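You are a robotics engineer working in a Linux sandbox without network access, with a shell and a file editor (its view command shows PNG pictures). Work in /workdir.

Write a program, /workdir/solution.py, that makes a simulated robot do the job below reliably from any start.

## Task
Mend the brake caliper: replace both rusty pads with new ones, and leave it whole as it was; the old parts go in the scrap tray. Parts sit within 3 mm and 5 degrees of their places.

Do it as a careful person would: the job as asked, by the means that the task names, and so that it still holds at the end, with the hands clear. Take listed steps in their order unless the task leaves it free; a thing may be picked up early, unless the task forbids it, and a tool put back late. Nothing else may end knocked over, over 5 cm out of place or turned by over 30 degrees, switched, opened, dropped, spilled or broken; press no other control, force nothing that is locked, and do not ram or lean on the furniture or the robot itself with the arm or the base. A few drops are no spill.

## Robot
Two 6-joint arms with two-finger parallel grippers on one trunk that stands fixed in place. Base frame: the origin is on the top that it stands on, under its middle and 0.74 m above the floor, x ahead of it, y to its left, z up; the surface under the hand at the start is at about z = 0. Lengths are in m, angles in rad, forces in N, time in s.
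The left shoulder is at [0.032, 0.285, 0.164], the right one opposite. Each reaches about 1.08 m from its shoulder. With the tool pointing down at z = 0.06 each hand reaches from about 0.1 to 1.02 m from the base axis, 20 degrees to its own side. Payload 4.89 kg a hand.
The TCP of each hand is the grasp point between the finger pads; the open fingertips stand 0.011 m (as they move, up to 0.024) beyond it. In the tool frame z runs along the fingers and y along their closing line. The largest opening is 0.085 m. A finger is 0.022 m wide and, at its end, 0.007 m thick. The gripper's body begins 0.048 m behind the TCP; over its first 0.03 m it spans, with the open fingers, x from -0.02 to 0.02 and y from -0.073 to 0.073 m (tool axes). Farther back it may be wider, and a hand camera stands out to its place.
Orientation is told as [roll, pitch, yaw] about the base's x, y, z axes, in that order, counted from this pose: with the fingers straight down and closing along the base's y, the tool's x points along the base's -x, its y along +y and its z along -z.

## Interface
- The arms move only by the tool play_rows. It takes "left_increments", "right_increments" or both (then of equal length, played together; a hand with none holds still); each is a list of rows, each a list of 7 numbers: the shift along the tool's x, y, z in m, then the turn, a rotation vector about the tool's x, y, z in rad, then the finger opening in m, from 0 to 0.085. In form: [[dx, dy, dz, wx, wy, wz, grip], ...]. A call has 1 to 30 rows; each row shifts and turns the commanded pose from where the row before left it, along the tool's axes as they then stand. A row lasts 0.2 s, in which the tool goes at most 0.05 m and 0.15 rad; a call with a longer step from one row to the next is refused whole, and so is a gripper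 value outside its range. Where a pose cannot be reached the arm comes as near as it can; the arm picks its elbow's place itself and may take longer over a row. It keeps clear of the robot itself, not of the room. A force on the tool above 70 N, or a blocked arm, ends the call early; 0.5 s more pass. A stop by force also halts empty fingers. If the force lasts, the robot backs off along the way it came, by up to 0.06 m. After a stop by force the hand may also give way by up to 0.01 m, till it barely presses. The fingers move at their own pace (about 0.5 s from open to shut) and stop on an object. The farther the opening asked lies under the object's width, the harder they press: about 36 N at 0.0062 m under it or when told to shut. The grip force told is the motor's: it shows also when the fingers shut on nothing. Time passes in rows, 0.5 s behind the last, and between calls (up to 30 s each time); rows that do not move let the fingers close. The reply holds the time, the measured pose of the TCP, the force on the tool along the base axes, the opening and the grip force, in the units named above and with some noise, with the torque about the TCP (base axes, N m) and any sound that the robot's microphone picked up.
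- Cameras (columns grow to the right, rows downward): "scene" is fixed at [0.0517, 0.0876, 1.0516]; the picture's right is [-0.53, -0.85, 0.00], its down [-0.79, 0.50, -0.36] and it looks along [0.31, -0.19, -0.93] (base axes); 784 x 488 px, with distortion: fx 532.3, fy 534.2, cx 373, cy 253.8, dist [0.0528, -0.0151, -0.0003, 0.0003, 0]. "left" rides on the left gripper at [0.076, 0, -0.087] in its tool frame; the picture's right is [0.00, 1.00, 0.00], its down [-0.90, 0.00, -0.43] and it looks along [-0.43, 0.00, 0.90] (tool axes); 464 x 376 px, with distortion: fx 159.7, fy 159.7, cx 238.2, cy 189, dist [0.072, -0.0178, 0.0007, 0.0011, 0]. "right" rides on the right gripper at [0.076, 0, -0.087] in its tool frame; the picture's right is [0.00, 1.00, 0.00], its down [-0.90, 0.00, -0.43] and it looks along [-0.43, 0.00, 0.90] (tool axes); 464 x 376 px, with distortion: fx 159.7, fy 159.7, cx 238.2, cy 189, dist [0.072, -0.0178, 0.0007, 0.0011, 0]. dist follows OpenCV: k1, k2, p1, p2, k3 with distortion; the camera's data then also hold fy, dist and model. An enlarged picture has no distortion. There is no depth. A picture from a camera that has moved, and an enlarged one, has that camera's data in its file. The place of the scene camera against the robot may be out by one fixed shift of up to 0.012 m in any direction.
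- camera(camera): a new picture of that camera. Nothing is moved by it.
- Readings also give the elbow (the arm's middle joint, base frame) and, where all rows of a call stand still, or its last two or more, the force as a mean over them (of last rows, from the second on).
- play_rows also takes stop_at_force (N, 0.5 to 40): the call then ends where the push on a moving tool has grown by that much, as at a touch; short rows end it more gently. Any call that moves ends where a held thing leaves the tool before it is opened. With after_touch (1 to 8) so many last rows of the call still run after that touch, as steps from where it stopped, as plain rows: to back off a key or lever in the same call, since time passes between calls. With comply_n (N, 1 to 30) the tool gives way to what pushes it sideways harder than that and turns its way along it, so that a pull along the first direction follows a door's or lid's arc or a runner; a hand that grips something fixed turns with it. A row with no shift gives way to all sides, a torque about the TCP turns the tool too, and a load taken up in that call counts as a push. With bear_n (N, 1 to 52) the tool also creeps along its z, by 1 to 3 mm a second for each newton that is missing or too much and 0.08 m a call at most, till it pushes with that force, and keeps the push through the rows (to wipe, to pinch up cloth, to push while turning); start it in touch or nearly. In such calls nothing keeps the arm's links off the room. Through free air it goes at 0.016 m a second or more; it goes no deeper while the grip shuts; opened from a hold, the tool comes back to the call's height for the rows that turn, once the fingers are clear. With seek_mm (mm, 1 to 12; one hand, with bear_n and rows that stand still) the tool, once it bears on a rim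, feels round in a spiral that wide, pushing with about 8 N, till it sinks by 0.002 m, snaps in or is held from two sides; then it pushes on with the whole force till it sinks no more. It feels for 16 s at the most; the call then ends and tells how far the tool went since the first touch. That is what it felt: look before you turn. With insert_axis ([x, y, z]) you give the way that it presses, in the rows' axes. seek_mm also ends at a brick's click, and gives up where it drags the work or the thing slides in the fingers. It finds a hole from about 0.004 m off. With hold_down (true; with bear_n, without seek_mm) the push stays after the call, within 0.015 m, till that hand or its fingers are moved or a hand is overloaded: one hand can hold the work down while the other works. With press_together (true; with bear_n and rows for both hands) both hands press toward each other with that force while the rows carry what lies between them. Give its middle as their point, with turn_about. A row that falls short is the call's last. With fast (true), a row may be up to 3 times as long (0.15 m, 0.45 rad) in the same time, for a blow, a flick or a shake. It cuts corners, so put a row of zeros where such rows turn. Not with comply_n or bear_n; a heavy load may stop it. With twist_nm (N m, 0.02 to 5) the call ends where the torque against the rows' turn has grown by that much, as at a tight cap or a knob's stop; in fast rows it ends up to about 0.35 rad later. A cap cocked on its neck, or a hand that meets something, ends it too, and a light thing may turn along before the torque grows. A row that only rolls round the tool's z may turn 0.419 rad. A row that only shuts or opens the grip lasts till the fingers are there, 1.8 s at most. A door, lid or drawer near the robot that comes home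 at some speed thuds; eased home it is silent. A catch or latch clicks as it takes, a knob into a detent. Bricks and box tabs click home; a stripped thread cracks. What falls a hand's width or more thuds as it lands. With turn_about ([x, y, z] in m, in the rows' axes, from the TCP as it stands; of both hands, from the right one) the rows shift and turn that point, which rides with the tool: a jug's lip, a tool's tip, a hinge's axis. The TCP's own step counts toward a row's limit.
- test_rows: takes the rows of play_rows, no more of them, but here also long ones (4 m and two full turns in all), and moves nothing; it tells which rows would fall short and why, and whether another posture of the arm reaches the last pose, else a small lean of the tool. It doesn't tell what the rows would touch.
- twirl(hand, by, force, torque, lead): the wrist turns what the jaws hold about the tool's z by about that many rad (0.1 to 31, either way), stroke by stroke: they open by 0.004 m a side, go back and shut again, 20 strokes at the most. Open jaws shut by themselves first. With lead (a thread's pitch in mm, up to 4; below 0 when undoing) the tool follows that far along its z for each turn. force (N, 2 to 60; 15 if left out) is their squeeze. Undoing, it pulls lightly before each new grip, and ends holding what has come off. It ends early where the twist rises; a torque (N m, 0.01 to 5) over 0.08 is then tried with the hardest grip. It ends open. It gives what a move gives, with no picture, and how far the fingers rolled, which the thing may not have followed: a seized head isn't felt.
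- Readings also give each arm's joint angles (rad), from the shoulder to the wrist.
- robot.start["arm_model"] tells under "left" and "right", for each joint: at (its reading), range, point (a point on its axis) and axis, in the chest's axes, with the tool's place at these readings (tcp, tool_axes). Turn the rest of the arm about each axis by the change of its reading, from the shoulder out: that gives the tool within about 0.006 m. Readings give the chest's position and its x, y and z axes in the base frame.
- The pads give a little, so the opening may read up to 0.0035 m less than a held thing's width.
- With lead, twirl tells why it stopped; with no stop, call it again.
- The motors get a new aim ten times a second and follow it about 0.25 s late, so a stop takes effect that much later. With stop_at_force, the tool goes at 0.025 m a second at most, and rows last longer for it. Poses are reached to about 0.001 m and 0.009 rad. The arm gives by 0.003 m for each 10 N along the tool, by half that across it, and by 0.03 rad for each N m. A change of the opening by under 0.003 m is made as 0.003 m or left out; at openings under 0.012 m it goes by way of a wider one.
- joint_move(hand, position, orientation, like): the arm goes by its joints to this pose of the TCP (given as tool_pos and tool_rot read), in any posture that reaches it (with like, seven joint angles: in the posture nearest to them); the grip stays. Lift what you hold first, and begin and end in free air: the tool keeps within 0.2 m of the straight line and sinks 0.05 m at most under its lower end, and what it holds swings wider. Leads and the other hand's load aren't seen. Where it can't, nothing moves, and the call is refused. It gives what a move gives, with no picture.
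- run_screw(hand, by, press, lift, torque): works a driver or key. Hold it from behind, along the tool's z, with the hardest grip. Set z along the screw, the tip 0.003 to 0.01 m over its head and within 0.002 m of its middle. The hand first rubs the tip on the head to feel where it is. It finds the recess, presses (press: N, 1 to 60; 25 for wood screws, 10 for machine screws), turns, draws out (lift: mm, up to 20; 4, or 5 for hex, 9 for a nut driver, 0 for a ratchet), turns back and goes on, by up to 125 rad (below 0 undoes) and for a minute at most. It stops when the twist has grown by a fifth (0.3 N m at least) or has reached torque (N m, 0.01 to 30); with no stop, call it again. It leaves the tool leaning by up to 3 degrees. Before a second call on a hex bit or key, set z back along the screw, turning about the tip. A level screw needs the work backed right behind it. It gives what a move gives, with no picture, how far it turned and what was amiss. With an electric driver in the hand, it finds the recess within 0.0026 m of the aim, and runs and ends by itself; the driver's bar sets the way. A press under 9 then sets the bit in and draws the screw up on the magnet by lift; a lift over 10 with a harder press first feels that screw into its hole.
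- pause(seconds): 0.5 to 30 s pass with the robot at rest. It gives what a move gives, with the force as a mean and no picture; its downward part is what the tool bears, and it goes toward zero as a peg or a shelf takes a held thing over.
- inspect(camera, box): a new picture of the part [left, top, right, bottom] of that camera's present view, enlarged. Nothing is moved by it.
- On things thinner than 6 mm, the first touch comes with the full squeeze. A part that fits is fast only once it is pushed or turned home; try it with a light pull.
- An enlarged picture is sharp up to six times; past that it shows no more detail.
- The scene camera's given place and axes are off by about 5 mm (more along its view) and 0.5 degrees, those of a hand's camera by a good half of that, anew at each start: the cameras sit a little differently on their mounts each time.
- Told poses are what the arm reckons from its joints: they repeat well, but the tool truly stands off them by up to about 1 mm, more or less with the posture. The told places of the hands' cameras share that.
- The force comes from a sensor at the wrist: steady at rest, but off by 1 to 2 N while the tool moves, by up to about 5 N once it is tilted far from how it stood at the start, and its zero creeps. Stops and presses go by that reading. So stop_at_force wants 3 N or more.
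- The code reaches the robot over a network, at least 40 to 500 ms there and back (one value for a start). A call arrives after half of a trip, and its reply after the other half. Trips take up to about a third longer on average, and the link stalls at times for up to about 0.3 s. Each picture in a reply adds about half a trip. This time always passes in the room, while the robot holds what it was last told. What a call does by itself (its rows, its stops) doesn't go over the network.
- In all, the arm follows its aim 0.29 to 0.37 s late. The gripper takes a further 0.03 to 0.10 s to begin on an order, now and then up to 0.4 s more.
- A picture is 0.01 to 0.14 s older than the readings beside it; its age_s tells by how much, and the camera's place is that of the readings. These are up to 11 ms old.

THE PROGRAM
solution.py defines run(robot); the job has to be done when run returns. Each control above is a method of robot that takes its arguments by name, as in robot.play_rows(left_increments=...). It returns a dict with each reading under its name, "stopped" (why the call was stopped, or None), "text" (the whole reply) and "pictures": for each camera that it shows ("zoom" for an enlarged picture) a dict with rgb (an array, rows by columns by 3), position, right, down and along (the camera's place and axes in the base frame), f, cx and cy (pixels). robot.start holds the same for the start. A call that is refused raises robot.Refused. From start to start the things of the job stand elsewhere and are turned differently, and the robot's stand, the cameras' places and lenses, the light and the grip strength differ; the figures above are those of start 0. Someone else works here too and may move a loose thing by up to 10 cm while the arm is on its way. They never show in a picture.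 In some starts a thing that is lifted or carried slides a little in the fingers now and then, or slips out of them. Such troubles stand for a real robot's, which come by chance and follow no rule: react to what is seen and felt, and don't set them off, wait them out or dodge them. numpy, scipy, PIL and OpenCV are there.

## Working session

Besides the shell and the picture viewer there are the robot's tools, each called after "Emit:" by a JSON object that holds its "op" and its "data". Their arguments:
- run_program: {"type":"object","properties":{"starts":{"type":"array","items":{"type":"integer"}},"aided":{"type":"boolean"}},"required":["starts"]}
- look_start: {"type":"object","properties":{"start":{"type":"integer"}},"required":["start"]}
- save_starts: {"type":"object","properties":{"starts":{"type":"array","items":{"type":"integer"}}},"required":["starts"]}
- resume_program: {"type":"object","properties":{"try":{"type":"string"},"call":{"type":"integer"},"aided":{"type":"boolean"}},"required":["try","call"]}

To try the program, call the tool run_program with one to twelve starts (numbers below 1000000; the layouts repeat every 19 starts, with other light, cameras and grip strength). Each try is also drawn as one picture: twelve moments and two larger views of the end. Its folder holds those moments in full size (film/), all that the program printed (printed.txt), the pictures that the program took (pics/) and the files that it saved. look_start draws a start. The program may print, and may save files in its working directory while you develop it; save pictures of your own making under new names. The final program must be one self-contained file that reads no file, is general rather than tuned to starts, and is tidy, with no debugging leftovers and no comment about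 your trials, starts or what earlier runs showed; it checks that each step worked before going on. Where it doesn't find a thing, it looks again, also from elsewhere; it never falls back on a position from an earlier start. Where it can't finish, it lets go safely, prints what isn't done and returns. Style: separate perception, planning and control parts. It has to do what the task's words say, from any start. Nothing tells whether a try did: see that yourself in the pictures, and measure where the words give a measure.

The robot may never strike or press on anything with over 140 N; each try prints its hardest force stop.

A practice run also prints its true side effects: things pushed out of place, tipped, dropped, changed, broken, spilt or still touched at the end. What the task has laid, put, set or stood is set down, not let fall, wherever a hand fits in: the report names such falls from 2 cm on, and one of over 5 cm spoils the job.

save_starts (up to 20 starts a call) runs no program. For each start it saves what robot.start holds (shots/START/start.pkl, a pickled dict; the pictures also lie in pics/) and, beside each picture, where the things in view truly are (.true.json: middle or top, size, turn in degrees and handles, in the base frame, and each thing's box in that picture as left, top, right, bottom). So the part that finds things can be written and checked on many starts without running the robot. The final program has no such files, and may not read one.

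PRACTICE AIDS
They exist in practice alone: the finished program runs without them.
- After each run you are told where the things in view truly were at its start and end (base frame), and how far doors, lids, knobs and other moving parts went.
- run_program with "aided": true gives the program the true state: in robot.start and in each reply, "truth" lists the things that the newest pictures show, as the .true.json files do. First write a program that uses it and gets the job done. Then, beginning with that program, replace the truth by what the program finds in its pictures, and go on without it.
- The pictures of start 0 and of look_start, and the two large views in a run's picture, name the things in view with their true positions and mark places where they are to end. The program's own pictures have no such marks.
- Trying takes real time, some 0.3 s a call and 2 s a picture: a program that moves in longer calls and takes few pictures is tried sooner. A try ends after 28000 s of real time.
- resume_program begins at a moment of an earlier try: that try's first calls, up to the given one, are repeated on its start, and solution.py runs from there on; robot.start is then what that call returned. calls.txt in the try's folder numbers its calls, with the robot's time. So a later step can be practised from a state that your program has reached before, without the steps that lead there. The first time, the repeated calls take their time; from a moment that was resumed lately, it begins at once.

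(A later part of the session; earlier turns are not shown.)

```bash
cd /workdir && cat src/10_geometry.py src/15_shapes.py src/20_vision.py
```

```text
"""Replace the two pads of a brake caliper.

One hand holds the caliper down while the other draws the retaining pins back till they
clear the pads.  The anti-rattle plate waits on the bench, the rusty pads are laid in the
scrap tray, and the new pads, the plate and the pins go in as the leaflet shows.

Every step begins and ends with a look, and the next step follows from what was seen.  So a
thing that has slipped or has been moved is found again, and its step is done again.

The parts of the file: geometry, perception, planning, control, and the job itself.
"""
import collections
import contextlib
import functools
import itertools

import cv2
import numpy as np
from scipy.spatial import ConvexHull
from scipy.spatial.transform import Rotation

# ==========================================================================================
# Geometry: poses (4 x 4 matrices, metres, degrees) and the shapes of the things
# ==========================================================================================

MM = 1e-3
X, Y, Z = np.eye(3)


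def turn(axis, degrees):
    return Rotation.from_rotvec(np.asarray(axis, float) * np.radians(degrees)).as_matrix()


def pose(position=(0, 0, 0), rotation=None):
    """The frame at that position with those axes."""
    result = np.eye(4)
    result[:3, 3] = position
    if rotation is not None:
        result[:3, :3] = rotation
    return result


def inverse(frame):
    return pose(-frame[:3, :3].T @ frame[:3, 3], frame[:3, :3].T)


def apply(frame, points):
    return np.asarray(points) @ frame[:3, :3].T + frame[:3, 3]


def shifted(frame, offset):
    """The frame moved along the base's axes."""
    return pose(offset) @ frame


def nudge(step):
    """The pose for a shift and a rotation vector, given as six numbers."""
    return pose(step[:3], Rotation.from_rotvec(step[3:]).as_matrix())


def rotvec(rotation):
    return Rotation.from_matrix(rotation).as_rotvec()


def unit(vector):
    return vector / max(np.linalg.norm(vector), 1e-12)


def angle(a, b):
    """The angle between two directions."""
    return np.degrees(np.arccos(np.clip(unit(a) @ unit(b), -1, 1)))


def heading(vector):
    return np.degrees(np.arctan2(vector[1], vector[0]))


def apart(a, b):
    """The distance and the turn between two poses."""
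    return (np.linalg.norm(a[:3, 3] - b[:3, 3]),
            np.degrees(np.linalg.norm(rotvec(a[:3, :3].T @ b[:3, :3]))))


# A convex piece of one colour.  Its outline is made of points, its bulk of planes.
Solid = collections.namedtuple('Solid', 'colour points planes')


def hull(colour, points, bulk=None):
    """The solid round the points (mm)."""
    planes = ConvexHull(np.asarray(points if bulk is None else bulk, float) * MM).equations
    return Solid(colour, np.asarray(points, float) * MM, np.unique(planes.round(7), axis=0))


def box(colour, xs, ys, zs, fillet=0.0):
    """A block between the given limits (mm), with rounded edges."""
    limits = np.sort(np.array([xs, ys, zs], float))
    corners = np.array(list(itertools.product(*limits)))
    if not fillet:
        return hull(colour, corners)
    outward = np.sign(corners - limits.mean(1))
    ways = np.array([unit(np.array(way, float)) * (1 + 0.03 * (sum(way) > 1))
                     for way in itertools.product((0, 1), repeat=3) if any(way)])
    points = corners[:, None] + fillet * outward[:, None] * (ways - 1)
    return hull(colour, points.reshape(-1, 3), corners)


def turned(colour, axis, centre, profile, sides=16):
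    """A round piece along an axis (0, 1 or 2); profile lists (place on the axis, radius)."""
    phi = np.arange(sides) * 2 * np.pi / sides
    ring = np.c_[np.cos(phi), np.sin(phi)] * 1.01
    return hull(colour, np.vstack([np.insert(centre + radius * ring, axis, at, axis=1)
                                   for at, radius in profile]))


class Shape:
    """A rigid set of solids.  paint is the colour by which the cameras know it."""

    def __init__(self, name, paint, solids):
        self.name, self.paint, self.solids = name, paint, solids
        self.points = np.vstack([solid.points for solid in solids])
        self.planes = np.vstack([solid.planes for solid in solids]).astype(np.float32)
        self.first_plane = np.cumsum([0] + [len(solid.planes) for solid in solids[:-1]])
        self.colours = np.array([solid.colour for solid in solids])
        self.middle = (self.points.min(0) + self.points.max(0)) / 2
        self.radius = np.linalg.norm(self.points - self.middle, axis=1).max()

    def skin(self):
        """Points all over the surface, closer together on small solids."""
        patches = []
        for solid in self.solids:
            size = np.ptp(solid.points, axis=0).max()
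            spacing = np.clip(size / 12, 3 * MM, 10 * MM)
            count = int(1.5 * size / spacing) + 1
            shares = np.array([(i, j, count - i - j) for i in range(count + 1)
                               for j in range(count + 1 - i)]) / count
            points = (shares @ solid.points[ConvexHull(solid.points).simplices]).reshape(-1, 3)
            kept = np.unique((points / spacing).round(), axis=0, return_index=True)[1]
            patches += [solid.points, points[kept]]
        return np.vstack(patches)


class Thing:
    """A shape at a place.  The place of a thing that rests on a support is counted from that."""

    def __init__(self, shape, place, support=None):
        self.shape, self.place, self.support = shape, place, support

    def at(self, place):
        return Thing(self.shape, place)

    @property
    def pose(self):
        return self.place if self.support is None else self.support.pose @ self.place

    @property
    def centre(self):
        return apply(self.pose, self.shape.middle)

    @property
    def foot(self):
        """The height of the lowest point."""
        return apply(self.pose, self.shape.points)[:, 2].min()

    def hits(self, origin, rays, margin=0.0):
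        """How far along each ray each solid begins (rays x solids); inf for a miss."""
        planes, first = self.shape.planes, self.shape.first_plane
        offset = planes[:, :3] @ apply(inverse(self.pose), origin) + planes[:, 3] - margin
        slope = planes[:, :3] @ (rays @ self.pose[:3, :3]).T.astype(np.float32)
        slope[slope == 0] = 1e-12
        reach = -offset.astype(np.float32)[:, None] / slope
        enter = np.maximum.reduceat(np.where(slope < 0, reach, -np.inf), first)
        leave = np.minimum.reduceat(np.where(slope > 0, reach, np.inf), first)
        return np.where((enter < leave) & (enter > 0), enter, np.inf).T

    def distance(self, points):
        """About how far each point is from the thing; below zero inside it."""
        local = apply(inverse(self.pose), points).astype(np.float32)
        beyond = self.shape.planes[:, :3] @ local.T + self.shape.planes[:, 3:]
        return np.maximum.reduceat(beyond, self.shape.first_plane).min(0)


def together(support, riders):
    """One thing made of a support and what rests on it, whose colour is left open."""
    solids = [Solid('any', apply(rider.place, solid.points), solid.planes @ inverse(rider.place))
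              for rider in riders for solid in rider.shape.solids]
    shape = support.shape
    return Thing(Shape(shape.name, shape.paint, shape.solids + solids), support.pose)


def grounded(shape, place, height):
    """The place raised or lowered till the shape's lowest point is at that height."""
    return shifted(place, (height - Thing(shape, place).foot) * Z)


def gap(points, obstacles):
    """The least distance from the points to the bench or an obstacle."""
    least = points[:, 2].min()
    for thing in obstacles:
        near = np.linalg.norm(points - thing.centre, axis=1) < thing.shape.radius + max(least, 0)
        if near.any():
            least = min(least, thing.distance(points[near]).min())
    return least


def caliper_solids():
    """x runs along the pins, away from their heads; the origin is on the bench."""
    solids = [box('wood', (-75, 75), (-100, 100), (0, 14), 1.5),
              turned('brass', 2, (42, -59), [(112, 5.5), (118, 5.5), (129, 2.5)], 8)]
    for side in (-1, 1):
        solids += [box('red', (28 * side, 56 * side), (-72.2, 72.2), (39, 112.6), 5.5),
                   box('red', (-28, 28), (39.3 * side, 72.3 * side), (100, 112), 1.5),
                   box('red', (-15.5, 15.5), (53.5 * side, 59.5 * side), (112, 115)),
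                   box('red', (12.8 * side, 28 * side), (-39.3, 39.3), (40, 50)),
                   turned('red', 0, (26 * side, 119), [(-44, 7.7), (-28.3, 7.7)]),
                   turned('red', 0, (26 * side, 119), [(28.3, 9.1), (49, 9.1)])]
        for end in (-1, 1):
            solids += [
                box('red', (12.8 * side, 28 * side), (39.3 * end, 72 * end), (40, 100), 1.5),
                box('steel', (12 * side, 21 * side), (34 * end, 39 * end), (50, 104)),
                box('wood', (30 * side, 52 * side), (46 * end, 66 * end), (14, 40)),
                turned('red', 0, (21 * end, 76.5), [(56 * side, 16), (62 * side, 15)], 12),
                turned('iron', 0, (56 * end, 98), [(56 * side, 5.5), (62 * side, 5.5)], 6)]
    return solids


def pad_solids(colour, lining):
    """x points to the lining, z to the tab; the origin is amid the back plate's foot."""
    return [box(colour, (-2.5, 2.5), (-38, 38), (0, 61.5), 0.8),
            box(colour, (-2.5, 2.5), (-35, 35), (61, 78), 0.8),
            box(colour, (-2.5, 2.5), (-14, 14), (77.5, 92), 1.0),
            box('lining', (2.5, 2.5 + lining), (-32.6, 32.6), (3, 51.3), 0.8)]


def tray_solids():
    """y runs along its length; the origin is on the bench."""
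    solids = [box('black', (-80, 80), (-100, 100), (0, 4))]
    for side in (-1, 1):
        solids += [box('black', (78 * side, 82.5 * side), (-98, 98), (0, 28)),
                   box('black', (-78, 78), (98 * side, 102.5 * side), (0, 28))]
    return solids


CALIPER = Shape('caliper', 'red', caliper_solids())
RUSTY_PAD = Shape('rusty pad', 'rust', pad_solids('rust', 3))
NEW_PAD = Shape('new pad', 'blue', pad_solids('blue', 11))
TRAY = Shape('scrap tray', 'black', tray_solids())
PIN = Shape('pin', 'brass', [
    turned('brass', 0, (0, 0), [(-7.5, 5.2), (-6.7, 6), (6.7, 6), (7.5, 5.2)]),
    turned('brass', 0, (0, 0), [(7.5, 3), (90.5, 3), (96.5, 1.2)])])
PLATE = Shape('anti-rattle plate', 'steel', [
    box('steel', (-19.5, 19.5), (-52, 52), (0, 2)),
    box('steel', (-10, 10), (-10, 10), (2, 22), 2.5)])
STAND = Shape('pad stand', 'wood', [
    box('wood', (-48, 48), (-52, 52), (0, 7)), box('wood', (-22, 22), (-52, 52), (7, 34)),
    box('wood', (-48, -41), (-52, 52), (7, 34)), box('wood', (41, 48), (-52, 52), (7, 34))])

# Room that is not for the hands: the robot's mast and shoulders, and what stands behind the work.
TRUNK = Shape('trunk', None, [
    turned('any', 2, (0, 0), [(0, 68), (130, 68)], 8),
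    turned('any', 2, (0, 0), [(0, 42), (900, 42)], 8),
    box('any', (-40, 108), (250, 500), (0, 230)), box('any', (-40, 108), (-250, -500), (0, 230))])
BACKDROP = Shape('backdrop', None, [hull('paper', [
    (x, y, z) for y in (-500, 500) for x, z in ((100, 0), (175, 275), (400, 275), (400, 0))])])

# Where the parts belong, in the frame of the caliper or of the stand.
PIN_SEATS = [pose(np.array([-51, 26 * side, 119]) * MM) for side in (-1, 1)]
PLATE_SEATS = [pose(112 * MM * Z, turn(Z, yaw)) for yaw in (0, 180)]
PAD_SEATS = [pose(rotation=turn(Z, yaw)) @ pose(np.array([-24.5, 0, 50]) * MM)
             for yaw in (0, 180)]
STAND_SLOTS = [pose(rotation=turn(Z, yaw)) @ pose(np.array([-37, 0, 7.5]) * MM, turn(Y, 3))
               for yaw in (0, 180)]
SEATS = {PIN: PIN_SEATS, PLATE: PLATE_SEATS, NEW_PAD: PAD_SEATS, RUSTY_PAD: PAD_SEATS}
BOSS = pose(12 * MM * X)   # from a pin's seat to where it tips in its front boss
PIN_DRAWN = 76 * MM        # standing out so far, a pin is still held by its boss
PIN_CLEAR = 73.8 * MM      # so far, its tip has left the pads
PIN_GUIDED = 31 * MM       # so far, its tip is close before the far pad
PIN_NECK = 28 * MM         # so far, the fingers fit between its head and the boss
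PIN_THREADED = 12 * MM     # and so far, its tip is in the far boss
TRAY_FLOOR = 4 * MM

# The camera on a hand, in the tool's frame.
CAMERA = pose((0.076, 0, -0.087), turn(Y, -25.45) @ turn(Z, 90))


def fingertip(opening):
    """How far the fingertips stand beyond the TCP."""
    return 0.0238 - 0.0128 * ((opening - 0.01) / 0.075) ** 2


@functools.lru_cache(maxsize=None)
def hand_shape(opening_mm):
    """The gripper with its camera and wrist, in the tool's frame."""
    half, tip = opening_mm / 2, fingertip(opening_mm * MM) / MM
    finger = [(half, tip), (half + 9, tip), (half + 13, tip - 40), (half, tip - 40)]
    links = [(half, tip - 38), (half + 28, tip - 44), (68, -66), (70, -92), (8, -85)]
    solids = [box('any', (-20, 20), (-42, 42), (-100, -48)),
              turned('any', 2, (0, 0), [(-280, 48), (-100, 40)], 10),
              box('any', (-58, 102), (-20, 20), (-128, -80))]
    for side, (profile, depth) in itertools.product((-1, 1), ((finger, 11), (links, 19))):
        solids.append(hull('any', [(x, y * side, z) for x in (-depth, depth) for y, z in profile]))
    return Shape('hand', None, solids)


def hand(opening, tool=np.eye(4)):
    return Thing(hand_shape(round(opening / MM)), tool)


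# ==========================================================================================
# Perception: pictures, colours, and fitting the shapes to them
# ==========================================================================================

# Hue range and least saturation of the paints, with the bench taken as grey.
HUES = {'red': (-16, 8, 0.36), 'rust': (8.5, 24, 0.26), 'wood': (24, 41, 0.25),
        'brass': (38, 85, 0.2), 'blue': (195, 240, 0.38)}
# The colours that may be taken for a paint.
LOOKALIKES = {paint: (paint, 'any') for paint in HUES}
LOOKALIKES['steel'] = ('steel', 'any', 'black', 'iron', 'lining', 'blue')

# How far a fit may shift (m) and turn (rad) a thing, or a camera on its mount.
LEVEL = np.array([0.03, 0.03, 1e-5, 1e-5, 1e-5, 0.5])
UNTILTED = np.array([0.02, 0.02, 0.02, 1e-5, 1e-5, 0.3])
FREE = np.array([0.02, 0.02, 0.02, 0.3, 0.3, 0.3])
PINCHED = np.array([0.02, 1e-4, 0.02, 1e-4, 0.3, 1e-4])   # in the frame of the holding tool
HINGED = np.array([0.02, 2e-4, 2e-4, 1e-5, 0.1, 0.02])    # in the frame of a pin's boss
MOUNT_PLAY = np.array([0.002, 0.002, 0.003, 0.004, 0.004, 0.004])

LEAST_LIKENESS = 0.5   # a fit that explains less of the pictures is taken for no find
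FELT_LIKENESS = 0.3    # this much will do for a part that the fingers feel as well


def bench_tint(rgb):
    """The colour of the bench in a picture that shows much of it, with green as 1."""
    hsv = cv2.cvtColor(rgb, cv2.COLOR_RGB2HSV)
    grey = rgb[(hsv[..., 1] < 95) & (hsv[..., 2] > 50) & (hsv[..., 2] < 210)].astype(float)
    return np.median(grey / grey[:, 1:2], axis=0) if len(grey) else np.ones(3)


def hue_layer(balanced, low, high, least):
    """How surely (0 to 1) each pixel has a hue in that range and at least that saturation."""
    hue, saturation, value = cv2.split(cv2.cvtColor(balanced, cv2.COLOR_RGB2HSV))
    off = np.abs((hue - (low + high) / 2 + 180) % 360 - 180)
    return (np.clip(0.5 + ((high - low) / 2 - off) / 5, 0, 1)
            * np.clip(0.5 + (saturation - least) / 0.14, 0, 1)
            * np.clip((saturation * value - 0.03) / 0.04, 0, 1))


def steel_layer(balanced):
    """Steel is a grey that is a little bluer than the bench."""
    red, green, blue = cv2.split(np.log(cv2.GaussianBlur(balanced, (0, 0), 1) + 0.03))
    blueness = blue - (red + green) / 2
    return (np.clip((blueness - 0.025) / 0.035, 0, 1) * np.clip((0.32 - blueness) / 0.1, 0, 1)
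            * np.clip((0.2 - np.abs(red - green)) / 0.08, 0, 1))


class Lens:
    """What is learnt about one camera: its colour cast, and how it sits on its mount."""

    def __init__(self):
        self.tint = None
        self.mount = np.zeros(6)


class View:
    """One picture without distortion.  screens are the robot's parts that hide some of it, and
    strays are the paints of missing parts, which may hide anything."""

    def __init__(self, picture, lens, screens, strays):
        axes = np.array([picture['right'], picture['down'], picture['along']]).T
        self.told = pose(picture['position'], Rotation.from_matrix(axes).as_matrix())
        self.focal = picture['f']
        self.middle = np.array([picture['cx'], picture['cy']])
        self.rgb = np.asarray(picture['rgb'], np.uint8)
        self.size = np.array(self.rgb.shape[1::-1])
        self.lens, self.screens, self.strays = lens, screens, strays
        if lens.tint is None:
            lens.tint = bench_tint(self.rgb)
        balanced = (self.rgb / (255 * lens.tint)).astype(np.float32)
        self.balanced = cv2.GaussianBlur(balanced, (0, 0), 0.7)
        self.layers = {}

    @property
    def pose(self):
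        return self.told @ nudge(self.lens.mount)

    @property
    def eye(self):
        return self.pose[:3, 3]

    def project(self, points):
        local = apply(inverse(self.pose), points)
        return local[..., :2] / np.maximum(local[..., 2:], MM) * self.focal + self.middle

    def rays(self, pixels):
        """The directions of the pixels, each of depth 1."""
        flat = (np.atleast_2d(pixels) - self.middle) / self.focal
        return np.c_[flat, np.ones(len(flat))] @ self.pose[:3, :3].T

    def on_level(self, pixel, height):
        """Where the pixel lies if it shows something at that height."""
        ray = self.rays(pixel)[0]
        return self.eye + ray * (height - self.eye[2]) / min(ray[2], -MM)

    def scale(self, point):
        """Pixels to the metre at that point."""
        return self.focal / max(apply(inverse(self.pose), point)[2], 0.02)

    def shows(self, pixels, border=0):
        return np.all((pixels >= border) & (pixels <= self.size - 1 - border), axis=-1)

    def layer(self, paint):
        """How surely (0 to 1) each pixel has the paint."""
        if paint not in self.layers:
            layer = (hue_layer(self.balanced, *HUES[paint]) if paint in HUES
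                     else steel_layer(self.balanced))
            glint = np.ones((5, 5) if paint == 'brass' else (1, 1))
            self.layers[paint] = cv2.morphologyEx(layer, cv2.MORPH_CLOSE, glint)
        return self.layers[paint]


def sample(layer, pixels):
    """The layer's values at a table (rows x columns x 2) of pixels."""
    return cv2.remap(layer, pixels.astype(np.float32), None, cv2.INTER_LINEAR,
                     borderMode=cv2.BORDER_REPLICATE)


def lattice(xs, ys):
    return np.stack(np.meshgrid(xs, ys), axis=-1)


def first_hits(things, eye, rays, margin=0.0):
    """The depth and the colour of what each ray meets first."""
    depth, colour = np.full(len(rays), np.inf), np.full(len(rays), '', '<U8')
    ways = rays / np.linalg.norm(rays, axis=1, keepdims=True)
    for thing in things:
        near = np.flatnonzero(np.linalg.norm(np.cross(ways, thing.centre - eye), axis=1)
                              < thing.shape.radius + 2 * margin)
        if len(near):
            hits = thing.hits(eye, rays[near], margin)
            nearer = hits.min(1) < depth[near]
            depth[near[nearer]] = hits.min(1)[nearer]
            colour[near[nearer]] = thing.shape.colours[hits.argmin(1)[nearer]]
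    return depth, colour


def outline(thing, view, others, spacing):
    """Points of the thing where its paint should end in the view, and the outward directions."""
    eye, shape, frame = view.eye, thing.shape, thing.pose
    points, normals, owners = [], [], []
    for index, solid in enumerate(shape.solids):
        if solid.colour not in (shape.paint, 'lining'):
            continue
        corners = apply(frame, solid.points)
        pixels = view.project(corners)
        ring = cv2.convexHull(pixels.astype(np.float32), returnPoints=False)[:, 0]
        ends = np.roll(ring, -1)
        sides = pixels[ends] - pixels[ring]
        lengths = np.linalg.norm(sides, axis=1) + 1e-9
        run = np.r_[0, np.cumsum(lengths)]
        marks = np.arange(0.5, run[-1], max(spacing, run[-1] / 400))
        side = np.searchsorted(run, marks) - 1
        share = ((marks - run[side]) / lengths[side])[:, None]
        points.append(corners[ring[side]] * (1 - share) + corners[ends[side]] * share)
        normals.append(sides[side, ::-1] * [1, -1] / lengths[side, None])
        owners.append(np.full(len(marks), index))
    points, normals, owners = np.vstack(points), np.vstack(normals), np.concatenate(owners)
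    shown = view.shows(view.project(points), 3)
    points, normals, owners = points[shown], normals[shown], owners[shown]

    own = thing.hits(eye, points - eye, 0.5 * MM)
    own[np.arange(len(owners)), owners] = np.inf
    depth, behind = first_hits([*others, *view.screens], eye, points - eye, 0.3 * MM)
    behind = np.where(own.min(1) < depth, shape.colours[own.argmin(1)], behind)
    painted = shape.colours[owners] == shape.paint
    edge = (painted != (behind == shape.paint)) | (shape.paint == 'steel')
    keep = edge & (np.minimum(depth, own.min(1)) > 1)
    return points[keep], np.where(painted[:, None], normals, -normals)[keep]


def find_edges(view, paint, pixels, normals, reach):
    """How far along each direction the paint truly ends, and how plainly (0 to 1).  That is where
    the picture changes most, close to where the paint gives out."""
    steps = np.arange(-reach - 3, reach + 4)

    def fall(layer):
        line = sample(layer, pixels[:, None] + steps[:, None] * normals[:, None])
        return (line[:, :-4] + line[:, 1:-3] - line[:, 3:-1] - line[:, 4:]) / 2

    change = np.linalg.norm(fall(view.balanced), axis=2)
    if paint in HUES:
        plain = cv2.dilate(fall(view.layer(paint)), np.ones((1, 5)))
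    elif paint == 'steel':
        change = np.hypot(change, 0.1 * fall(view.layer(paint)))
        plain = change / (change + 0.12)
    else:
        plain = -fall(np.log(view.balanced.mean(2) + 0.05))
    before, here, after = change[:, :-2], change[:, 1:-1], change[:, 2:]
    plain = np.clip((plain[:, 1:-1] - 0.2) / 0.4, 0, 1) * (here >= before) * (here >= after)
    misses = steps[3:-3] + np.clip(
        0.5 * (after - before) / np.maximum(2 * here - before - after, 1e-6), -0.5, 0.5)
    best = (plain * here / (here + 0.12) * np.exp(-0.5 * (misses / reach) ** 2)).argmax(1)
    return misses[np.arange(len(best)), best], plain[np.arange(len(best)), best]


def edge_equations(thing, views, others, reach):
    """Misses of the outline (pixels), their weights, and how they change with the thing's
    pose (about its centre, in base axes) and with the camera's mount."""
    parts = [(np.zeros(0), np.zeros(0), np.zeros((0, 6)), np.zeros((0, 6)))]
    for view in views:
        span = int(np.clip(reach * view.scale(thing.centre), 3, 40))
        points, normals = outline(thing, view, others, 4 + span / 4)
        if len(points):
            misses, plain = find_edges(view, thing.shape.paint, view.project(points), normals, span)
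            local = apply(inverse(view.pose), points)
            slope = np.c_[normals, -np.sum(normals * local[:, :2], 1) / local[:, 2]]
            slope *= view.focal / local[:, 2:]
            in_base = slope @ view.pose[:3, :3].T
            parts.append((misses, plain, np.c_[in_base, np.cross(points - thing.centre, in_base)],
                          -np.c_[slope, np.cross(local, slope)]))
    return [np.concatenate(part) for part in zip(*parts)]


def robust_step(slopes, misses, weights, offset, spread):
    """The step that best closes the misses, while offset + step stays about within spread."""
    step = np.zeros(len(spread))
    for _ in range(4):
        left = misses - slopes @ step
        usual = max(1.5 * np.median(np.abs(left[weights > 0])), 0.8) if weights.any() else 1.0
        trust = weights / (1 + (left / (2 * usual)) ** 2) / (3 * usual) ** 2
        step = np.linalg.solve(slopes.T @ (slopes * trust[:, None]) + np.diag(spread ** -2.0),
                               slopes.T @ (misses * trust) - offset / spread ** 2)
    return step


def moved(thing, step):
    """The thing after a shift and a turn about its centre."""
    return thing.at(pose(thing.centre) @ nudge(step) @ pose(-thing.centre) @ thing.pose)


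def fit(thing, views, others, spread, reach=6 * MM, hinge=None):
    """The thing at the place nearby where its outline best suits the views.  The spread is counted
    in the frame of the hinge, or else from the thing's centre."""
    hinge = pose(thing.centre) if hinge is None else hinge
    offset, basis = np.zeros(6), np.kron(np.eye(2), hinge[:3, :3])
    basis[:3, 3:] = np.cross(hinge[:3, :3].T, thing.centre - hinge[:3, 3]).T
    for span in np.geomspace(reach, 0.8 * MM, 7):
        misses, weights, slopes, _ = edge_equations(thing, views, others, span)
        step = robust_step(slopes @ basis, misses, weights, offset, spread)
        thing, offset = moved(thing, basis @ step), offset + step
    return thing


def fit_with_mount(thing, views, others):
    """Fit a thing that stands on the bench together with the mount of the views' camera."""
    lens = views[0].lens
    for span in np.geomspace(8 * MM, 1 * MM, 8):
        misses, weights, by_pose, by_mount = edge_equations(thing, views, others, span)
        step = robust_step(np.c_[by_pose, by_mount], misses, weights * 0.2,
                           np.r_[np.zeros(6), lens.mount], np.r_[LEVEL, MOUNT_PLAY])
        thing, lens.mount = moved(thing, step[:6]), lens.mount + step[6:]
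    return thing


def align(view, landmark, others):
    """Correct the view's place so that it shows the landmark where that is known to be."""
    seen = fit(landmark, [view], others, MOUNT_PLAY, 4 * MM)
    view.told = landmark.pose @ inverse(seen.pose) @ view.told


def edge_share(thing, views, others):
    """The share of the thing's outline that lies on an edge in the views."""
    misses, weights, _, _ = edge_equations(thing, views, others, MM)
    return np.sum((weights > 0.3) & (np.abs(misses) < 2.0)) / max(len(misses), 30)
```

```bash
cd /workdir && cat src/25_search.py src/30_planning.py src/32_grasps.py
```

```text
class Patch:
    """A coarse grid of pixels round a spot, to compare guesses with a view's paint quickly."""

    def __init__(self, view, shape, spot, radius, others):
        side = np.linspace(-radius, radius, 96 if shape is PIN else 48)
        pixels = view.project(spot) + lattice(side, side) * view.scale(spot)
        self.eye, self.rays = view.eye, view.rays(pixels.reshape(-1, 2))
        self.cell = (side[1] - side[0]) * view.pose[:3, :2]
        shown = view.shows(pixels)
        for paint in set(view.strays) - {shape.paint}:
            shown &= sample(view.layer(paint), pixels) < 0.5
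        depth, colour = (each.reshape(shown.shape) for each in
                         first_hits([*others, *view.screens], self.eye, self.rays, MM))
        self.depth = np.where(shown, depth + 2 * MM, 0)
        self.seen = sample(view.layer(shape.paint), pixels) * shown
        self.unexplained = self.seen * ~np.isin(colour, LOOKALIKES[shape.paint])

    def expected(self, thing):
        """Where the thing would show its paint, and the surroundings where it would not."""
        depth, colour = (each.reshape(self.depth.shape)
                         for each in first_hits([thing], self.eye, self.rays))
        painted = (colour == thing.shape.paint) & (depth < self.depth)
        near = cv2.dilate(np.uint8(depth < np.inf), np.ones((13, 13))) > 0
        return painted, near & ~painted & (colour != 'any')

    def overlap(self, thing):
        """How many cells both the thing and the view paint, and how many either does."""
        painted, bare = self.expected(thing)
        return np.array([self.seen[painted].sum(), painted.sum() + self.unexplained[bare].sum()])

    def drift(self, thing):
        """The shift across the view that best brings the thing onto the unexplained paint."""
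        painted, bare = self.expected(thing)
        reach = len(painted) // 3
        match = cv2.matchTemplate(np.pad(self.unexplained, reach),
                                  np.float32(painted - 0.2 * bare), cv2.TM_CCORR)
        _, peak, _, cell = cv2.minMaxLoc(cv2.GaussianBlur(match, (0, 0), 0.7))
        return self.cell @ (np.array(cell) - reach) * (peak > 1)


class Evidence:
    """What some views say about a thing of a shape near a spot."""

    def __init__(self, shape, views, others, spot, leeway):
        self.views, self.others = views, others
        self.patches = [Patch(view, shape, spot, shape.radius + leeway, others)
                        for view in views if shape.paint in LOOKALIKES]

    def overlap(self, thing):
        """How well (0 to 1) the thing at its place covers the paint, and keeps out of the bench."""
        both, either = sum(patch.overlap(thing) for patch in self.patches)
        return both / (either + 5) * np.clip(1.1 + thing.foot / 0.03, 0, 1)

    def likeness(self, thing):
        """How well (0 to 1) the thing at its place explains paint and edges."""
        edges = edge_share(thing, self.views, self.others)
        return (2 * self.overlap(thing) + edges) / 3 if self.patches else edges

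    def centred(self, thing, spread):
        """The thing shifted onto the paint that it is to explain."""
        stiffness, pull = np.diag((2 * MM / spread[:3]) ** 2), np.zeros(3)
        for patch in self.patches:
            way = unit(thing.centre - patch.eye)
            across = np.eye(3) - np.outer(way, way)
            stiffness, pull = stiffness + across, pull + across @ patch.drift(thing)
        return thing.at(shifted(thing.pose, np.linalg.solve(stiffness, pull)))

    def sifted(self, guesses):
        """Better guesses from rough ones: the likeliest are turned a little, again and again."""
        chance = np.random.default_rng(0)
        guesses = [self.centred(guess, FREE) for guess in guesses]
        for kept, jolt in ((30, 0.2), (16, 0.12), (8, 0.06)):
            guesses = sorted(guesses, key=self.overlap)[-kept:]
            guesses += [self.centred(moved(guess, np.r_[0, 0, 0, chance.normal(0, jolt, 3)]), FREE)
                        for guess in guesses for _ in range(6)]
        return guesses

    def twins(self, thing):
        """The thing after those quarter and half turns that leave it looking most the same."""
        frame = thing.pose @ pose(thing.shape.middle)
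        turns = [frame @ pose(rotation=rotation) @ inverse(frame)
                 for rotation in Rotation.create_group('O').as_matrix()]
        return sorted((self.centred(thing.at(each @ thing.pose), FREE) for each in turns),
                      key=self.overlap)[-5:]

    def best(self, guesses, spread, hinge=None, least=LEAST_LIKENESS):
        """The best fit from the likeliest guesses, or None if it is no good."""
        if len(guesses) > 6:
            guesses = sorted(guesses, key=self.overlap)[-(3 + len(guesses) // 20):]
        fits = [fit(guess, self.views, self.others, spread, 6 * MM, hinge) for guess in guesses]
        found = fit(max(fits, key=self.likeness), self.views, self.others, spread, 3 * MM, hinge)
        return found if self.likeness(found) >= least else None


def unexplained_spots(shape, view, others):
    """The places where the view shows the shape's paint on no known thing, largest first."""
    pixels = lattice(*[np.arange(0, size, 2.0) for size in view.size])
    rays = view.rays(pixels.reshape(-1, 2))
    colour = first_hits([*others, *view.screens], view.eye, rays, 3 * MM)[1]
    known = np.isin(colour, LOOKALIKES[shape.paint]).reshape(pixels.shape[:2])
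    mask = ((sample(view.layer(shape.paint), pixels) > 0.5) & ~known).astype(np.uint8)
    mask = cv2.morphologyEx(mask, cv2.MORPH_OPEN, np.ones((2, 2)))
    count, labels = cv2.connectedComponents(cv2.dilate(mask, np.ones((7, 7))))
    spots = []
    for label in range(1, count):
        blob = pixels[(labels == label) & (mask > 0)]
        ray = view.rays(blob.mean(0))
        spot = view.on_level(blob.mean(0), 0)
        depth = first_hits(others, view.eye, ray, 0.01)[0][0]
        if np.isfinite(depth):
            spot = view.eye + depth * ray[0]
        size = 2 * np.sqrt(len(blob)) / view.scale(spot)
        if 0.2 < size / shape.radius < 2.5:
            spots.append((size, spot))
    return [spot for _, spot in sorted(spots, key=lambda pair: -pair[0])]


def rectangles(view, size, height, others, count):
    """The poses of the plainest level rectangles of that size (x, y) and height in the view."""
    cell = np.clip(min(size) / 26, 1.5 * MM, 4 * MM)
    side = np.arange(-0.25, 0.25, cell)
    cells = np.dstack([lattice(side, side), np.zeros((len(side), len(side)))])
    coarse = lattice(*[np.arange(0, length, 4.0) for length in view.size])
    rays = view.rays(coarse.reshape(-1, 2))
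    depth = first_hits([*others, *view.screens], view.eye, rays, 3 * MM)[0]
    top = view.eye[2] + np.minimum(depth, 10) * rays[:, 2]
    free = np.float32(np.abs(np.maximum(top, 0) - height + 0.013) < 0.025)
    free = free.reshape(coarse.shape[:2])
    half = np.round(np.array(size) / 2 / cell).astype(int)
    grey, found = np.log(view.balanced.mean(2) + 0.05), []
    for yaw in range(0, 180, 4):
        frame = pose(view.on_level(view.size / 2, height), turn(Z, yaw))
        pixels = view.project(apply(frame, cells))
        plan, valid = sample(grey, pixels), sample(free, pixels / 4) * view.shows(pixels, 2)
        score = (paired_lines(plan, valid, half[0], half[1])
                 * paired_lines(plan.T.copy(), valid.T, half[1], half[0]).T)
        for _ in range(count):
            row, column = np.unravel_index(score.argmax(), score.shape)
            found.append((score[row, column], frame @ pose(cells[row, column])))
            score[max(row - 4, 0):row + 5, max(column - 4, 0):column + 5] = 0
    distinct = []
    for _, frame in sorted(found, key=lambda pair: -pair[0]):
        if len(distinct) < count and all(apart(frame, other)[0] > 5 * cell for other in distinct):
            distinct.append(frame)
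    return distinct


def paired_lines(plan, valid, half_gap, half_length):
    """How plainly straight edges run down the plan on both sides of each cell."""
    across = np.abs(cv2.blur(cv2.Sobel(plan, -1, 1, 0), (1, 7)))
    along = cv2.blur(np.abs(cv2.Sobel(plan, -1, 0, 1)), (1, 7))
    edge = cv2.dilate(across / (across + 3 * along + 0.2), np.ones((1, 3))) * valid
    line = np.pad(cv2.blur(edge, (1, 2 * half_length)), ((0, 0), (half_gap, half_gap)))
    return (line[:, :-2 * half_gap] + 0.1) * (line[:, 2 * half_gap:] + 0.1)


# ==========================================================================================
# Planning: what is known, what to do next, where to grip, where to put, and which way to go
# ==========================================================================================

DOWN = np.diag([-1.0, 1.0, -1.0])   # the tool's axes at roll, pitch and yaw zero
WIDEST = 0.085
HOVER = 0.045                       # a hand stops this far short of a grasp for its last look
EASY_YAW = 55                       # turned so far inward, a wrist is amid its range
INBOARD = 0.29                      # farther to the side, a shoulder sweeps over the bench
MOST_LEAN = 50                      # if a low hand leans more, its forearm may meet the things
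ACROSS = 0.125                      # farther past the middle, a wrist comes near the other arm
ABOVE_ALL = 0.15                    # nothing on the bench is higher, wherever it has been moved
MEETING = np.array([0.3, 0, 0.26])  # where one hand takes a part over from the other

# How far from its seat a part may be seen and still be taken to sit in it.
SEAT_PLAY = {PIN: np.array([1.6, 2.5, 2.5]) * MM, PLATE: np.array([2.5, 2.2, 1.4]) * MM,
             NEW_PAD: np.array([2.8, 2.8, 2.2]) * MM, RUSTY_PAD: np.array([5, 5, 5]) * MM}


class Bench:
    """What is known about the things.  The place of a missing one is only where to look first."""

    def __init__(self):
        self.caliper = Thing(CALIPER, pose((0.32, 0, 0)))
        self.stand = Thing(STAND, pose((0.32, -0.25, 0)))
        self.tray = Thing(TRAY, pose((0.32, 0.25, 0)))
        self.plate = Thing(PLATE, PLATE_SEATS[0], self.caliper)
        self.pins = [Thing(PIN, seat, self.caliper) for seat in PIN_SEATS]
        self.rusty_pads = [Thing(RUSTY_PAD, seat, self.caliper) for seat in PAD_SEATS]
        self.new_pads = [Thing(NEW_PAD, slot, self.stand) for slot in STAND_SLOTS]
        self.supports = [self.caliper, self.stand, self.tray]
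        self.parts = [self.plate, *self.pins, *self.rusty_pads, *self.new_pads]
        self.missing = list(self.supports)
        self.fallen = set()   # parts that have slipped out of a hand and are yet to be put in place

    def known(self, *left_out):
        """The things with a known place, but for those named and what they hold."""
        gone = [*left_out, *self.missing]
        return [thing for thing in self.supports + self.parts
                if thing not in gone and thing.support not in gone]

    def held_by(self, support):
        return [part for part in self.parts if part.support is support and part not in self.missing]

    def in_hand(self, thing):
        return thing.support is not None and thing.support not in self.supports

    def far_end(self):
        """How far ahead of the robot the farthest thing of the job rests."""
        resting = itertools.filterfalse(self.in_hand, self.supports + self.parts)
        return max(thing.centre[0] for thing in resting)

    def obstacles(self, *left_out):
        backdrop = Thing(BACKDROP, pose(self.far_end() * X))
        return [*self.known(*left_out), Thing(TRUNK, pose()), backdrop]

    def record(self, thing, place):
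        """Note that the thing rests at that place, and on what."""
        thing.place, thing.support = place, None
        if thing in self.missing:
            self.missing.remove(thing)
        for support in self.supports:
            if thing in self.parts and support not in self.missing and rests_on(thing, support):
                thing.place, thing.support = inverse(support.pose) @ place, support
                return

    def lose(self, thing):
        thing.place, thing.support = thing.pose, None
        if thing not in self.missing:
            self.missing.append(thing)

    def doubt(self, things):
        """Something is where nothing should be, so these things are to be looked for anew."""
        for thing in things:
            self.lose(thing)

    def seat_of(self, part):
        """The seat of the caliper in which the part sits properly, or None."""
        for seat in SEATS[part.shape] if part.support is self.caliper else ():
            middle = pose(part.shape.middle)
            off = inverse(seat @ middle) @ part.place @ middle
            if np.all(np.abs(off[:3, 3]) < SEAT_PLAY[part.shape]) and apart(off, pose())[1] < 4:
                return seat
        return None

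    def boss_of(self, pin):
        """The seat whose front boss holds the pin, or None."""
        for seat in PIN_SEATS:
            hole = inverse(pin.pose) @ self.caliper.pose @ seat
            mouth = apply(hole, 8 * MM * X)
            if (np.linalg.norm(mouth[1:]) < 3 * MM and 0 < mouth[0] < 92 * MM
                    and angle(hole[:3, 0], X) < 15):
                return seat
        return None

    def free_seats(self, part):
        """The seats for the part that no other part is in."""
        taken = [self.boss_of(other) if other.shape is PIN else self.seat_of(other)
                 for other in self.parts if other is not part]
        return [seat for seat in SEATS[part.shape] if not any(seat is used for used in taken)]

    def drawn(self, pin):
        """How far the pin stands out from its seat; inf if it is in none."""
        seat = self.boss_of(pin)
        return np.inf if seat is None else stand_out(pin, self.caliper.pose @ seat)

    def is_done(self, part):
        """Whether the part is known to be where it has to end, and has not just fallen there."""
        if part in self.fallen:
            return False
        if part in self.rusty_pads:
            return part.support is self.tray and part.foot < 0.02 and inset(part, self.tray) > 0
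        return self.seat_of(part) is not None

    def undone(self):
        return [part for part in self.parts if not self.is_done(part)]


def rests_on(thing, support):
    overhang = 0.03 if thing.foot > 0.06 else 0.0
    centre = apply(inverse(support.pose), thing.centre)
    return np.all(np.abs(centre[:2]) < support.shape.points[:, :2].max(0) + overhang)


def inset(thing, support):
    """How far, seen from above, the thing keeps within the support's outline."""
    points = apply(inverse(support.pose) @ thing.pose, thing.shape.points)
    return np.min(support.shape.points[:, :2].max(0) - np.abs(points[:, :2]))


def stand_out(pin, seat):
    return -(inverse(seat) @ pin.pose)[0, 3]


def levelled(pin, seat):
    """The pin's pose once it is in line with the seat."""
    return seat @ pose(-stand_out(pin, seat) * X)


def next_step(bench):
    """What to do next, and to which thing; None when the job is done."""
    for thing in bench.supports + bench.parts:
        if thing in bench.missing:
            return 'find', thing
    undone = bench.undone()
    undone.sort(key=lambda part: part.shape is not NEW_PAD or part.support is not bench.caliper)
    undone.sort(key=lambda part: not bench.in_hand(part))
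    pads = [part for part in undone if part.shape in (RUSTY_PAD, NEW_PAD)]
    must_open = any(pad.shape is NEW_PAD or pad.support is bench.caliper for pad in pads)
    if must_open or bench.plate in undone:
        for pin in bench.pins:
            if bench.drawn(pin) < PIN_CLEAR:
                return 'draw', pin
    if must_open and bench.plate.support is not None:
        return 'lay aside', bench.plate
    if pads:
        return ('seat' if pads[0].shape is NEW_PAD else 'scrap'), pads[0]
    if bench.plate in undone:
        return 'seat', bench.plate
    if undone:
        return ('insert' if bench.boss_of(undone[0]) is None else 'push home'), undone[0]
    return None


# The tool's pose in the part's frame, the width held, the opening to come with, and a penalty.
Grasp = collections.namedtuple('Grasp', 'pose width opening cost')
# A pose to bring a part to, the pose in which it comes to rest there, a penalty, and how far
# the tool may lean.
Goal = collections.namedtuple('Goal', 'pose rest cost most_lean')


def pinch(site, closing, width, along, depth, cost=0.0):
    """The grasp whose fingers point along as given and end depth beyond the site (all in mm)."""
    tips = (np.asarray(site) + depth * along) * MM
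    return Grasp(pose(tips - along * fingertip(width * MM),
                      np.c_[np.cross(closing, along), closing, along]),
                 width * MM, min((width + 14) * MM, WIDEST), cost)


PIN_GRASP = pinch((-4.5, 0, 0), -Y, 12, -Z, 4.5)
PIN_PRESS = pinch((-18.5, 0, 0), -Y, 0, -Z, 6)._replace(opening=0.0)   # shut, behind the head
PIN_FORK = pinch((18.5, 0, 0), -Y, 7.5, -Z, 7)   # astride the shaft, before the head


def sites(shape):
    """Where a part can be pinched: a spot, the closing line, the width, depths and a penalty."""
    if shape is PIN:
        return [((22, 0, 0), Y, 6, (4, 2), 0), ((50, 0, 0), Y, 6, (4, 2), 2)]
    if shape is PLATE:
        return [((0, 0, 14.5), Y, 20, (10, 5, 0), 0), ((0, 0, 14.5), X, 20, (10, 5), 3)] + [
            ((0, y, 1), closing, width, (12, 3, -7), 3)
            for y in (-42, 42) for closing, width in ((X, 39), (Z, 2))]
    thickness = np.ptp(shape.points[:, 0]) / MM
    faces = [((0, 0, 78), X, 5, (12, 2), 0),
             ((thickness / 2 - 2.5, 0, 27), X, thickness, (-12,), 3)]
    edges = [((0, 0, 30), Y, 76, 3), ((0, 0, 52), Y, 76, 5), ((0, 0, 7), Y, 76, 7),
             ((0, 0, 70), Y, 70, 6), ((0, 26, 39), Z, 78, 6), ((0, -26, 39), Z, 78, 6)]
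    return faces + [(*edge, (12, 5, 1.5), cost) for *edge, cost in edges]


def bites(grasp, shape):
    """Whether both fingers bear well on the part, and the hand meets it nowhere else."""
    face = lattice(np.arange(-10.5, 11), np.arange(-30.5, 0)).reshape(-1, 2) * MM
    face[:, 1] += fingertip(grasp.width)
    faces = [np.insert(face, 1, side * (grasp.width / 2 - 0.8 * MM), axis=1) for side in (-1, 1)]
    areas = [np.sum(Thing(shape, inverse(grasp.pose)).distance(face) < 0) for face in faces]
    return min(areas) > 15 and hand(grasp.width, grasp.pose).distance(shape.skin).min() > -0.6 * MM


@functools.lru_cache(maxsize=None)
def grasps_of(shape):
    """The sound pinches from all round each site, best first."""
    grasps = []
    for site, closing, width, depths, cost in sites(shape):
        rounds = range(0, 360, 30 if cost else 15)
        for degrees, depth, flip in itertools.product(rounds, depths, (1, -1)):
            along = turn(closing, degrees) @ np.roll(closing, 1)
            grasp = pinch(site, flip * closing, width, along, depth,
                          cost + (depths[0] - depth) / 4 + (degrees % 90 > 0))
            if bites(grasp, shape):
                grasps.append(grasp)
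    return sorted(grasps, key=lambda grasp: grasp.cost)


def lean_and_twist(tool, sign):
    """The tool's lean from straight down (a rotation vector), and how far it is twisted from the
    middle of the wrist's range.  sign is 1 for the left arm and -1 for the right."""
    axis, degrees = unit(np.cross(-Z, tool[:3, 2])), angle(-Z, tool[:3, 2])
    righting = turn(Z, EASY_YAW * sign) @ turn(axis, -degrees)
    return np.r_[axis * degrees, heading(righting @ -tool[:3, 0])]


def eased_yaw(tool, sign):
    """The yaw nearest to the tool's that the wrist can take anywhere over the bench."""
    return np.clip(lean_and_twist(tool, sign)[3], -90, 90) - EASY_YAW * sign


def upright(tool, sign):
    """The axes of a tool that points straight down, with such a yaw."""
    return turn(Z, eased_yaw(tool, sign)) @ DOWN


def wrist(tool):
    return apply(tool, -0.22 * Z)


def shoulder_room(tool, sign):
    """How far the wrist is from the upright axis of its arm."""
    return np.linalg.norm(wrist(tool)[:2] - (0.06, 0.42 * sign))


def cramp(tool, sign):
    """How much room the wrist lacks by its own shoulder and by the other arm, and the hand by
    the trunk."""
    by_trunk = Thing(TRUNK, pose()).distance(apply(tool, hand(0.03).shape.points)).min()
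    lacks = (0.225 - shoulder_room(tool, sign), -sign * wrist(tool)[1] - ACROSS, 0.02 - by_trunk)
    return np.maximum(lacks, 0).sum()


def strain(tool, sign):
    """A penalty for a tool that is cramped, twisted, or leans, most of all toward its shoulder."""
    *lean, twist = lean_and_twist(tool, sign)
    lean = np.linalg.norm(lean)
    return (lean * (0.033 + max(0.3 - shoulder_room(tool, sign), 0)) + (lean / 45) ** 4
            + (twist / 90) ** 2 + 300 * cramp(tool, sign))


def hand_fits(grasp, place, obstacles):
    """Whether the hand has room to come to the grasp, and to shut, with the part at that place."""
    stages = ((grasp.opening, 0), (grasp.width, 0), (grasp.opening, HOVER / 2),
              (grasp.opening, HOVER))
    return all(gap(apply(place @ grasp.pose @ pose(-back * Z), hand(opening).shape.skin),
                   obstacles) > -0.7 * MM for opening, back in stages)


def takings(part, grasps, obstacles, sign):
    """The grasps with which a hand can take the part where it is, best first."""
    grasps = [grasp._replace(cost=grasp.cost + strain(part.pose @ grasp.pose, sign))
              for grasp in grasps if angle((part.pose @ grasp.pose)[:3, 2], -Z) < MOST_LEAN]
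    return [grasp for grasp in sorted(grasps, key=lambda grasp: grasp.cost)
            if grasp.cost < 18 and hand_fits(grasp, part.pose, obstacles)]


def draggings(part, obstacles, sign):
    """Ways to drag a part that lies flat to where a hand can well take it: the tool's pose with
    the shut fingers on the part, and the shift."""
    def has_room(points, start, end, margin):
        return all(gap(points + stage, obstacles) > margin for stage in np.linspace(start, end, 9))

    skin = apply(part.pose, part.shape.skin)
    top = np.r_[part.centre[:2], skin[:, 2].max()]
    if top[2] > 0.035:
        return
    ways = [turn(Z, yaw) @ X for yaw in range(0, 360, 30)]
    leans = [np.eye(3)] + [turn(way, lean) for way in ways for lean in (25, 45)]
    tools = [pose(top, lean @ turn(Z, yaw) @ DOWN) @ pose(-(fingertip(0) + 4 * MM) * Z)
             for lean in leans for yaw in range(0, 360, 45)]
    tools = sorted((tool for tool in tools if strain(tool, sign) < 12),
                   key=lambda tool: strain(tool, sign))
    for shift in (length * way for length in (0.04, 0.08, 0.12) for way in ways):
        there = part.at(shifted(part.pose, shift))
        if (has_room(skin, shift / 8, shift, -3 * MM)
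                and len(takings(there, grasps_of(part.shape), obstacles, sign)) > 8):
            for tool in tools:
                fingers, back = apply(tool, hand(0).shape.skin), -ABOVE_ALL * tool[:3, 2]
                legs = itertools.pairwise((back, np.zeros(3), shift, shift + back))
                if all(has_room(fingers, *leg, 4 * MM) for leg in legs):
                    yield tool, shift


def release(tool, width):
    """The opening to let go with.  A part that leans on the lower finger is let down on it."""
    return WIDEST if abs(tool[2, 1]) > 0.55 else min(width + 0.012, WIDEST)


def leavings(grasps, goals, obstacles, sign):
    """The pairs of a grasp and a goal at which a hand can leave the part, best first."""
    pairs = [(grasp.cost + goal.cost + strain(goal.pose @ grasp.pose, sign), grasp, goal)
             for grasp in grasps for goal in goals
             if -goal.pose[2, :3] @ grasp.pose[:3, 2] > np.cos(np.radians(goal.most_lean))]
    for _, grasp, goal in sorted(pairs, key=lambda pair: pair[0]):
        parting = grasp._replace(opening=release(goal.pose @ grasp.pose, grasp.width))
        if hand_fits(parting, goal.pose, obstacles):
            yield grasp, goal


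def agree(a, b):
    """Whether two hands can hold a part with these grasps at once."""
    return 55 < angle(a.pose[:3, 2], b.pose[:3, 2]) < 125 and hand(a.opening, a.pose).distance(
        apply(b.pose, hand(b.opening).shape.skin)).min() > 4 * MM


def relays(shape, firsts, lasts):
    """Pairs of one of the first grasps and a grasp for the other hand to take the part over
    with: one of the last grasps, or else one from which a further handing over leads to those."""
    for first, last in itertools.product(firsts, lasts):
        if agree(first, last):
            yield first, last
    middles = [grasp for grasp in grasps_of(shape) if any(agree(grasp, last) for last in lasts)]
    for first, middle in itertools.product(firsts, middles):
        if agree(first, middle):
            yield first, middle


def meeting_place(shape, left, right):
    """The part's pose at which both grasps hold it with each hand leaning in from its side."""
    a, b = left.pose[:3, 2], right.pose[:3, 2]
    up, across = -unit(a + b), unit(b - a)
    return pose(MEETING, np.array([np.cross(across, up), across, up])) @ pose(-shape.middle)


def way_in(shape):
    """The places, in the frame of a part's seat, that lead up to the seat.  A pad passes the bosses
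    on their inner side before it goes down its slot.  The plate goes between the pads one edge
    after the other, since they may lean toward each other."""
    ways = {PLATE: [(0, 50, 0), (2.5, 44, -18), (2.5, 31, -18), (-2.5, 29, -18), (-2.5, 20, -18),
                    (0, 14, 0)],
            NEW_PAD: [(3, 105, 0), (3, 68, 0), (-0.3, 65, 0), (-0.3, 42, 0), (0.5, 12, 0)],
            PIN: [(-99, 25, 0), (-97, 0, 0), (-85, 0, 0)]}
    return [pose((x * MM, 0, z * MM), turn(Y, tilt)) for x, z, tilt in ways[shape]]


def seat_goals(bench, part):
    """The free seats; a pin is only brought up to its seat, and the plate is best not turned."""
    short = way_in(PIN)[-1] if part.shape is PIN else pose()
    return [Goal(bench.caliper.pose @ seat @ short, bench.caliper.pose @ seat,
                 2 * index * (part.shape is PLATE), 35 if part.shape is NEW_PAD else 20)
            for index, seat in enumerate(bench.free_seats(part))]


def layings(shape, spot, cost):
    """The ways to lay a part down with its middle at a spot.  A pad comes to lie flat; held by
    its faces, it is stood on its foot and tipped half the way."""
    turns = [(np.eye(3), np.eye(3))]
    if shape in (RUSTY_PAD, NEW_PAD):
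        turns = [(turn(Y, side * lean), turn(Y, side * 90))
                 for lean in (42, 90) for side in (1, -1)]
    for yaw, (held, lying) in itertools.product(range(0, 360, 90), turns):
        foot = spot @ pose(rotation=turn(Z, yaw)) @ pose(-lying @ shape.middle)
        yield Goal(*(grounded(shape, foot @ pose(rotation=each), spot[2, 3])
                     for each in (held, lying)), cost, 70)


def tray_goals(bench, pad):
    """Ways to lay a pad in the tray, beside rather than on the other, and clear of the walls even
    if it has slid in the fingers."""
    tray = bench.tray
    goals, others = [], [other for other in bench.held_by(tray) if other is not pad]
    for x, y, end in itertools.product((-0.031, 0, 0.031), (0.051, 0.044, 0.031), (-1, 1)):
        spot = tray.pose @ pose((x, y * end, TRAY_FLOOR))
        room = min([0.1] + [np.linalg.norm(spot[:3, 3] - other.centre) for other in others])
        goals += layings(pad.shape, spot, (0.1 - room) * 100)
    return [goal for goal in goals if inset(pad.at(goal.rest), tray) > 0.011
            and inset(pad.at(goal.pose @ pose(-0.024 * Z)), tray) > 0.006]


def bench_goals(bench, part):
    """Ways to lay a part on a free piece of the bench near the caliper."""
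    caliper, obstacles = bench.caliper.pose, bench.obstacles(part)
    spots = lattice(np.arange(0.12, caliper[0, 3] + 0.04, 0.02), np.arange(-INBOARD, 0.2, 0.02))
    spots = np.c_[spots.reshape(-1, 2), np.zeros(spots[..., 0].size)]
    room = np.min([thing.distance(spots + height * Z) for thing in obstacles
                   for height in (0.005, 0.119)], axis=0)
    costs = 10 * np.linalg.norm(spots - caliper[:3, 3], axis=1) + 80 * np.maximum(0.09 - room, 0)
    goals = [goal for index in costs.argsort()[:6]
             for goal in layings(part.shape, pose(spots[index], caliper[:3, :3]), costs[index])]
    return [goal for goal in goals if all(
        thing.distance(apply(goal.rest, part.shape.skin)).min() > 0.008 for thing in obstacles)]
```

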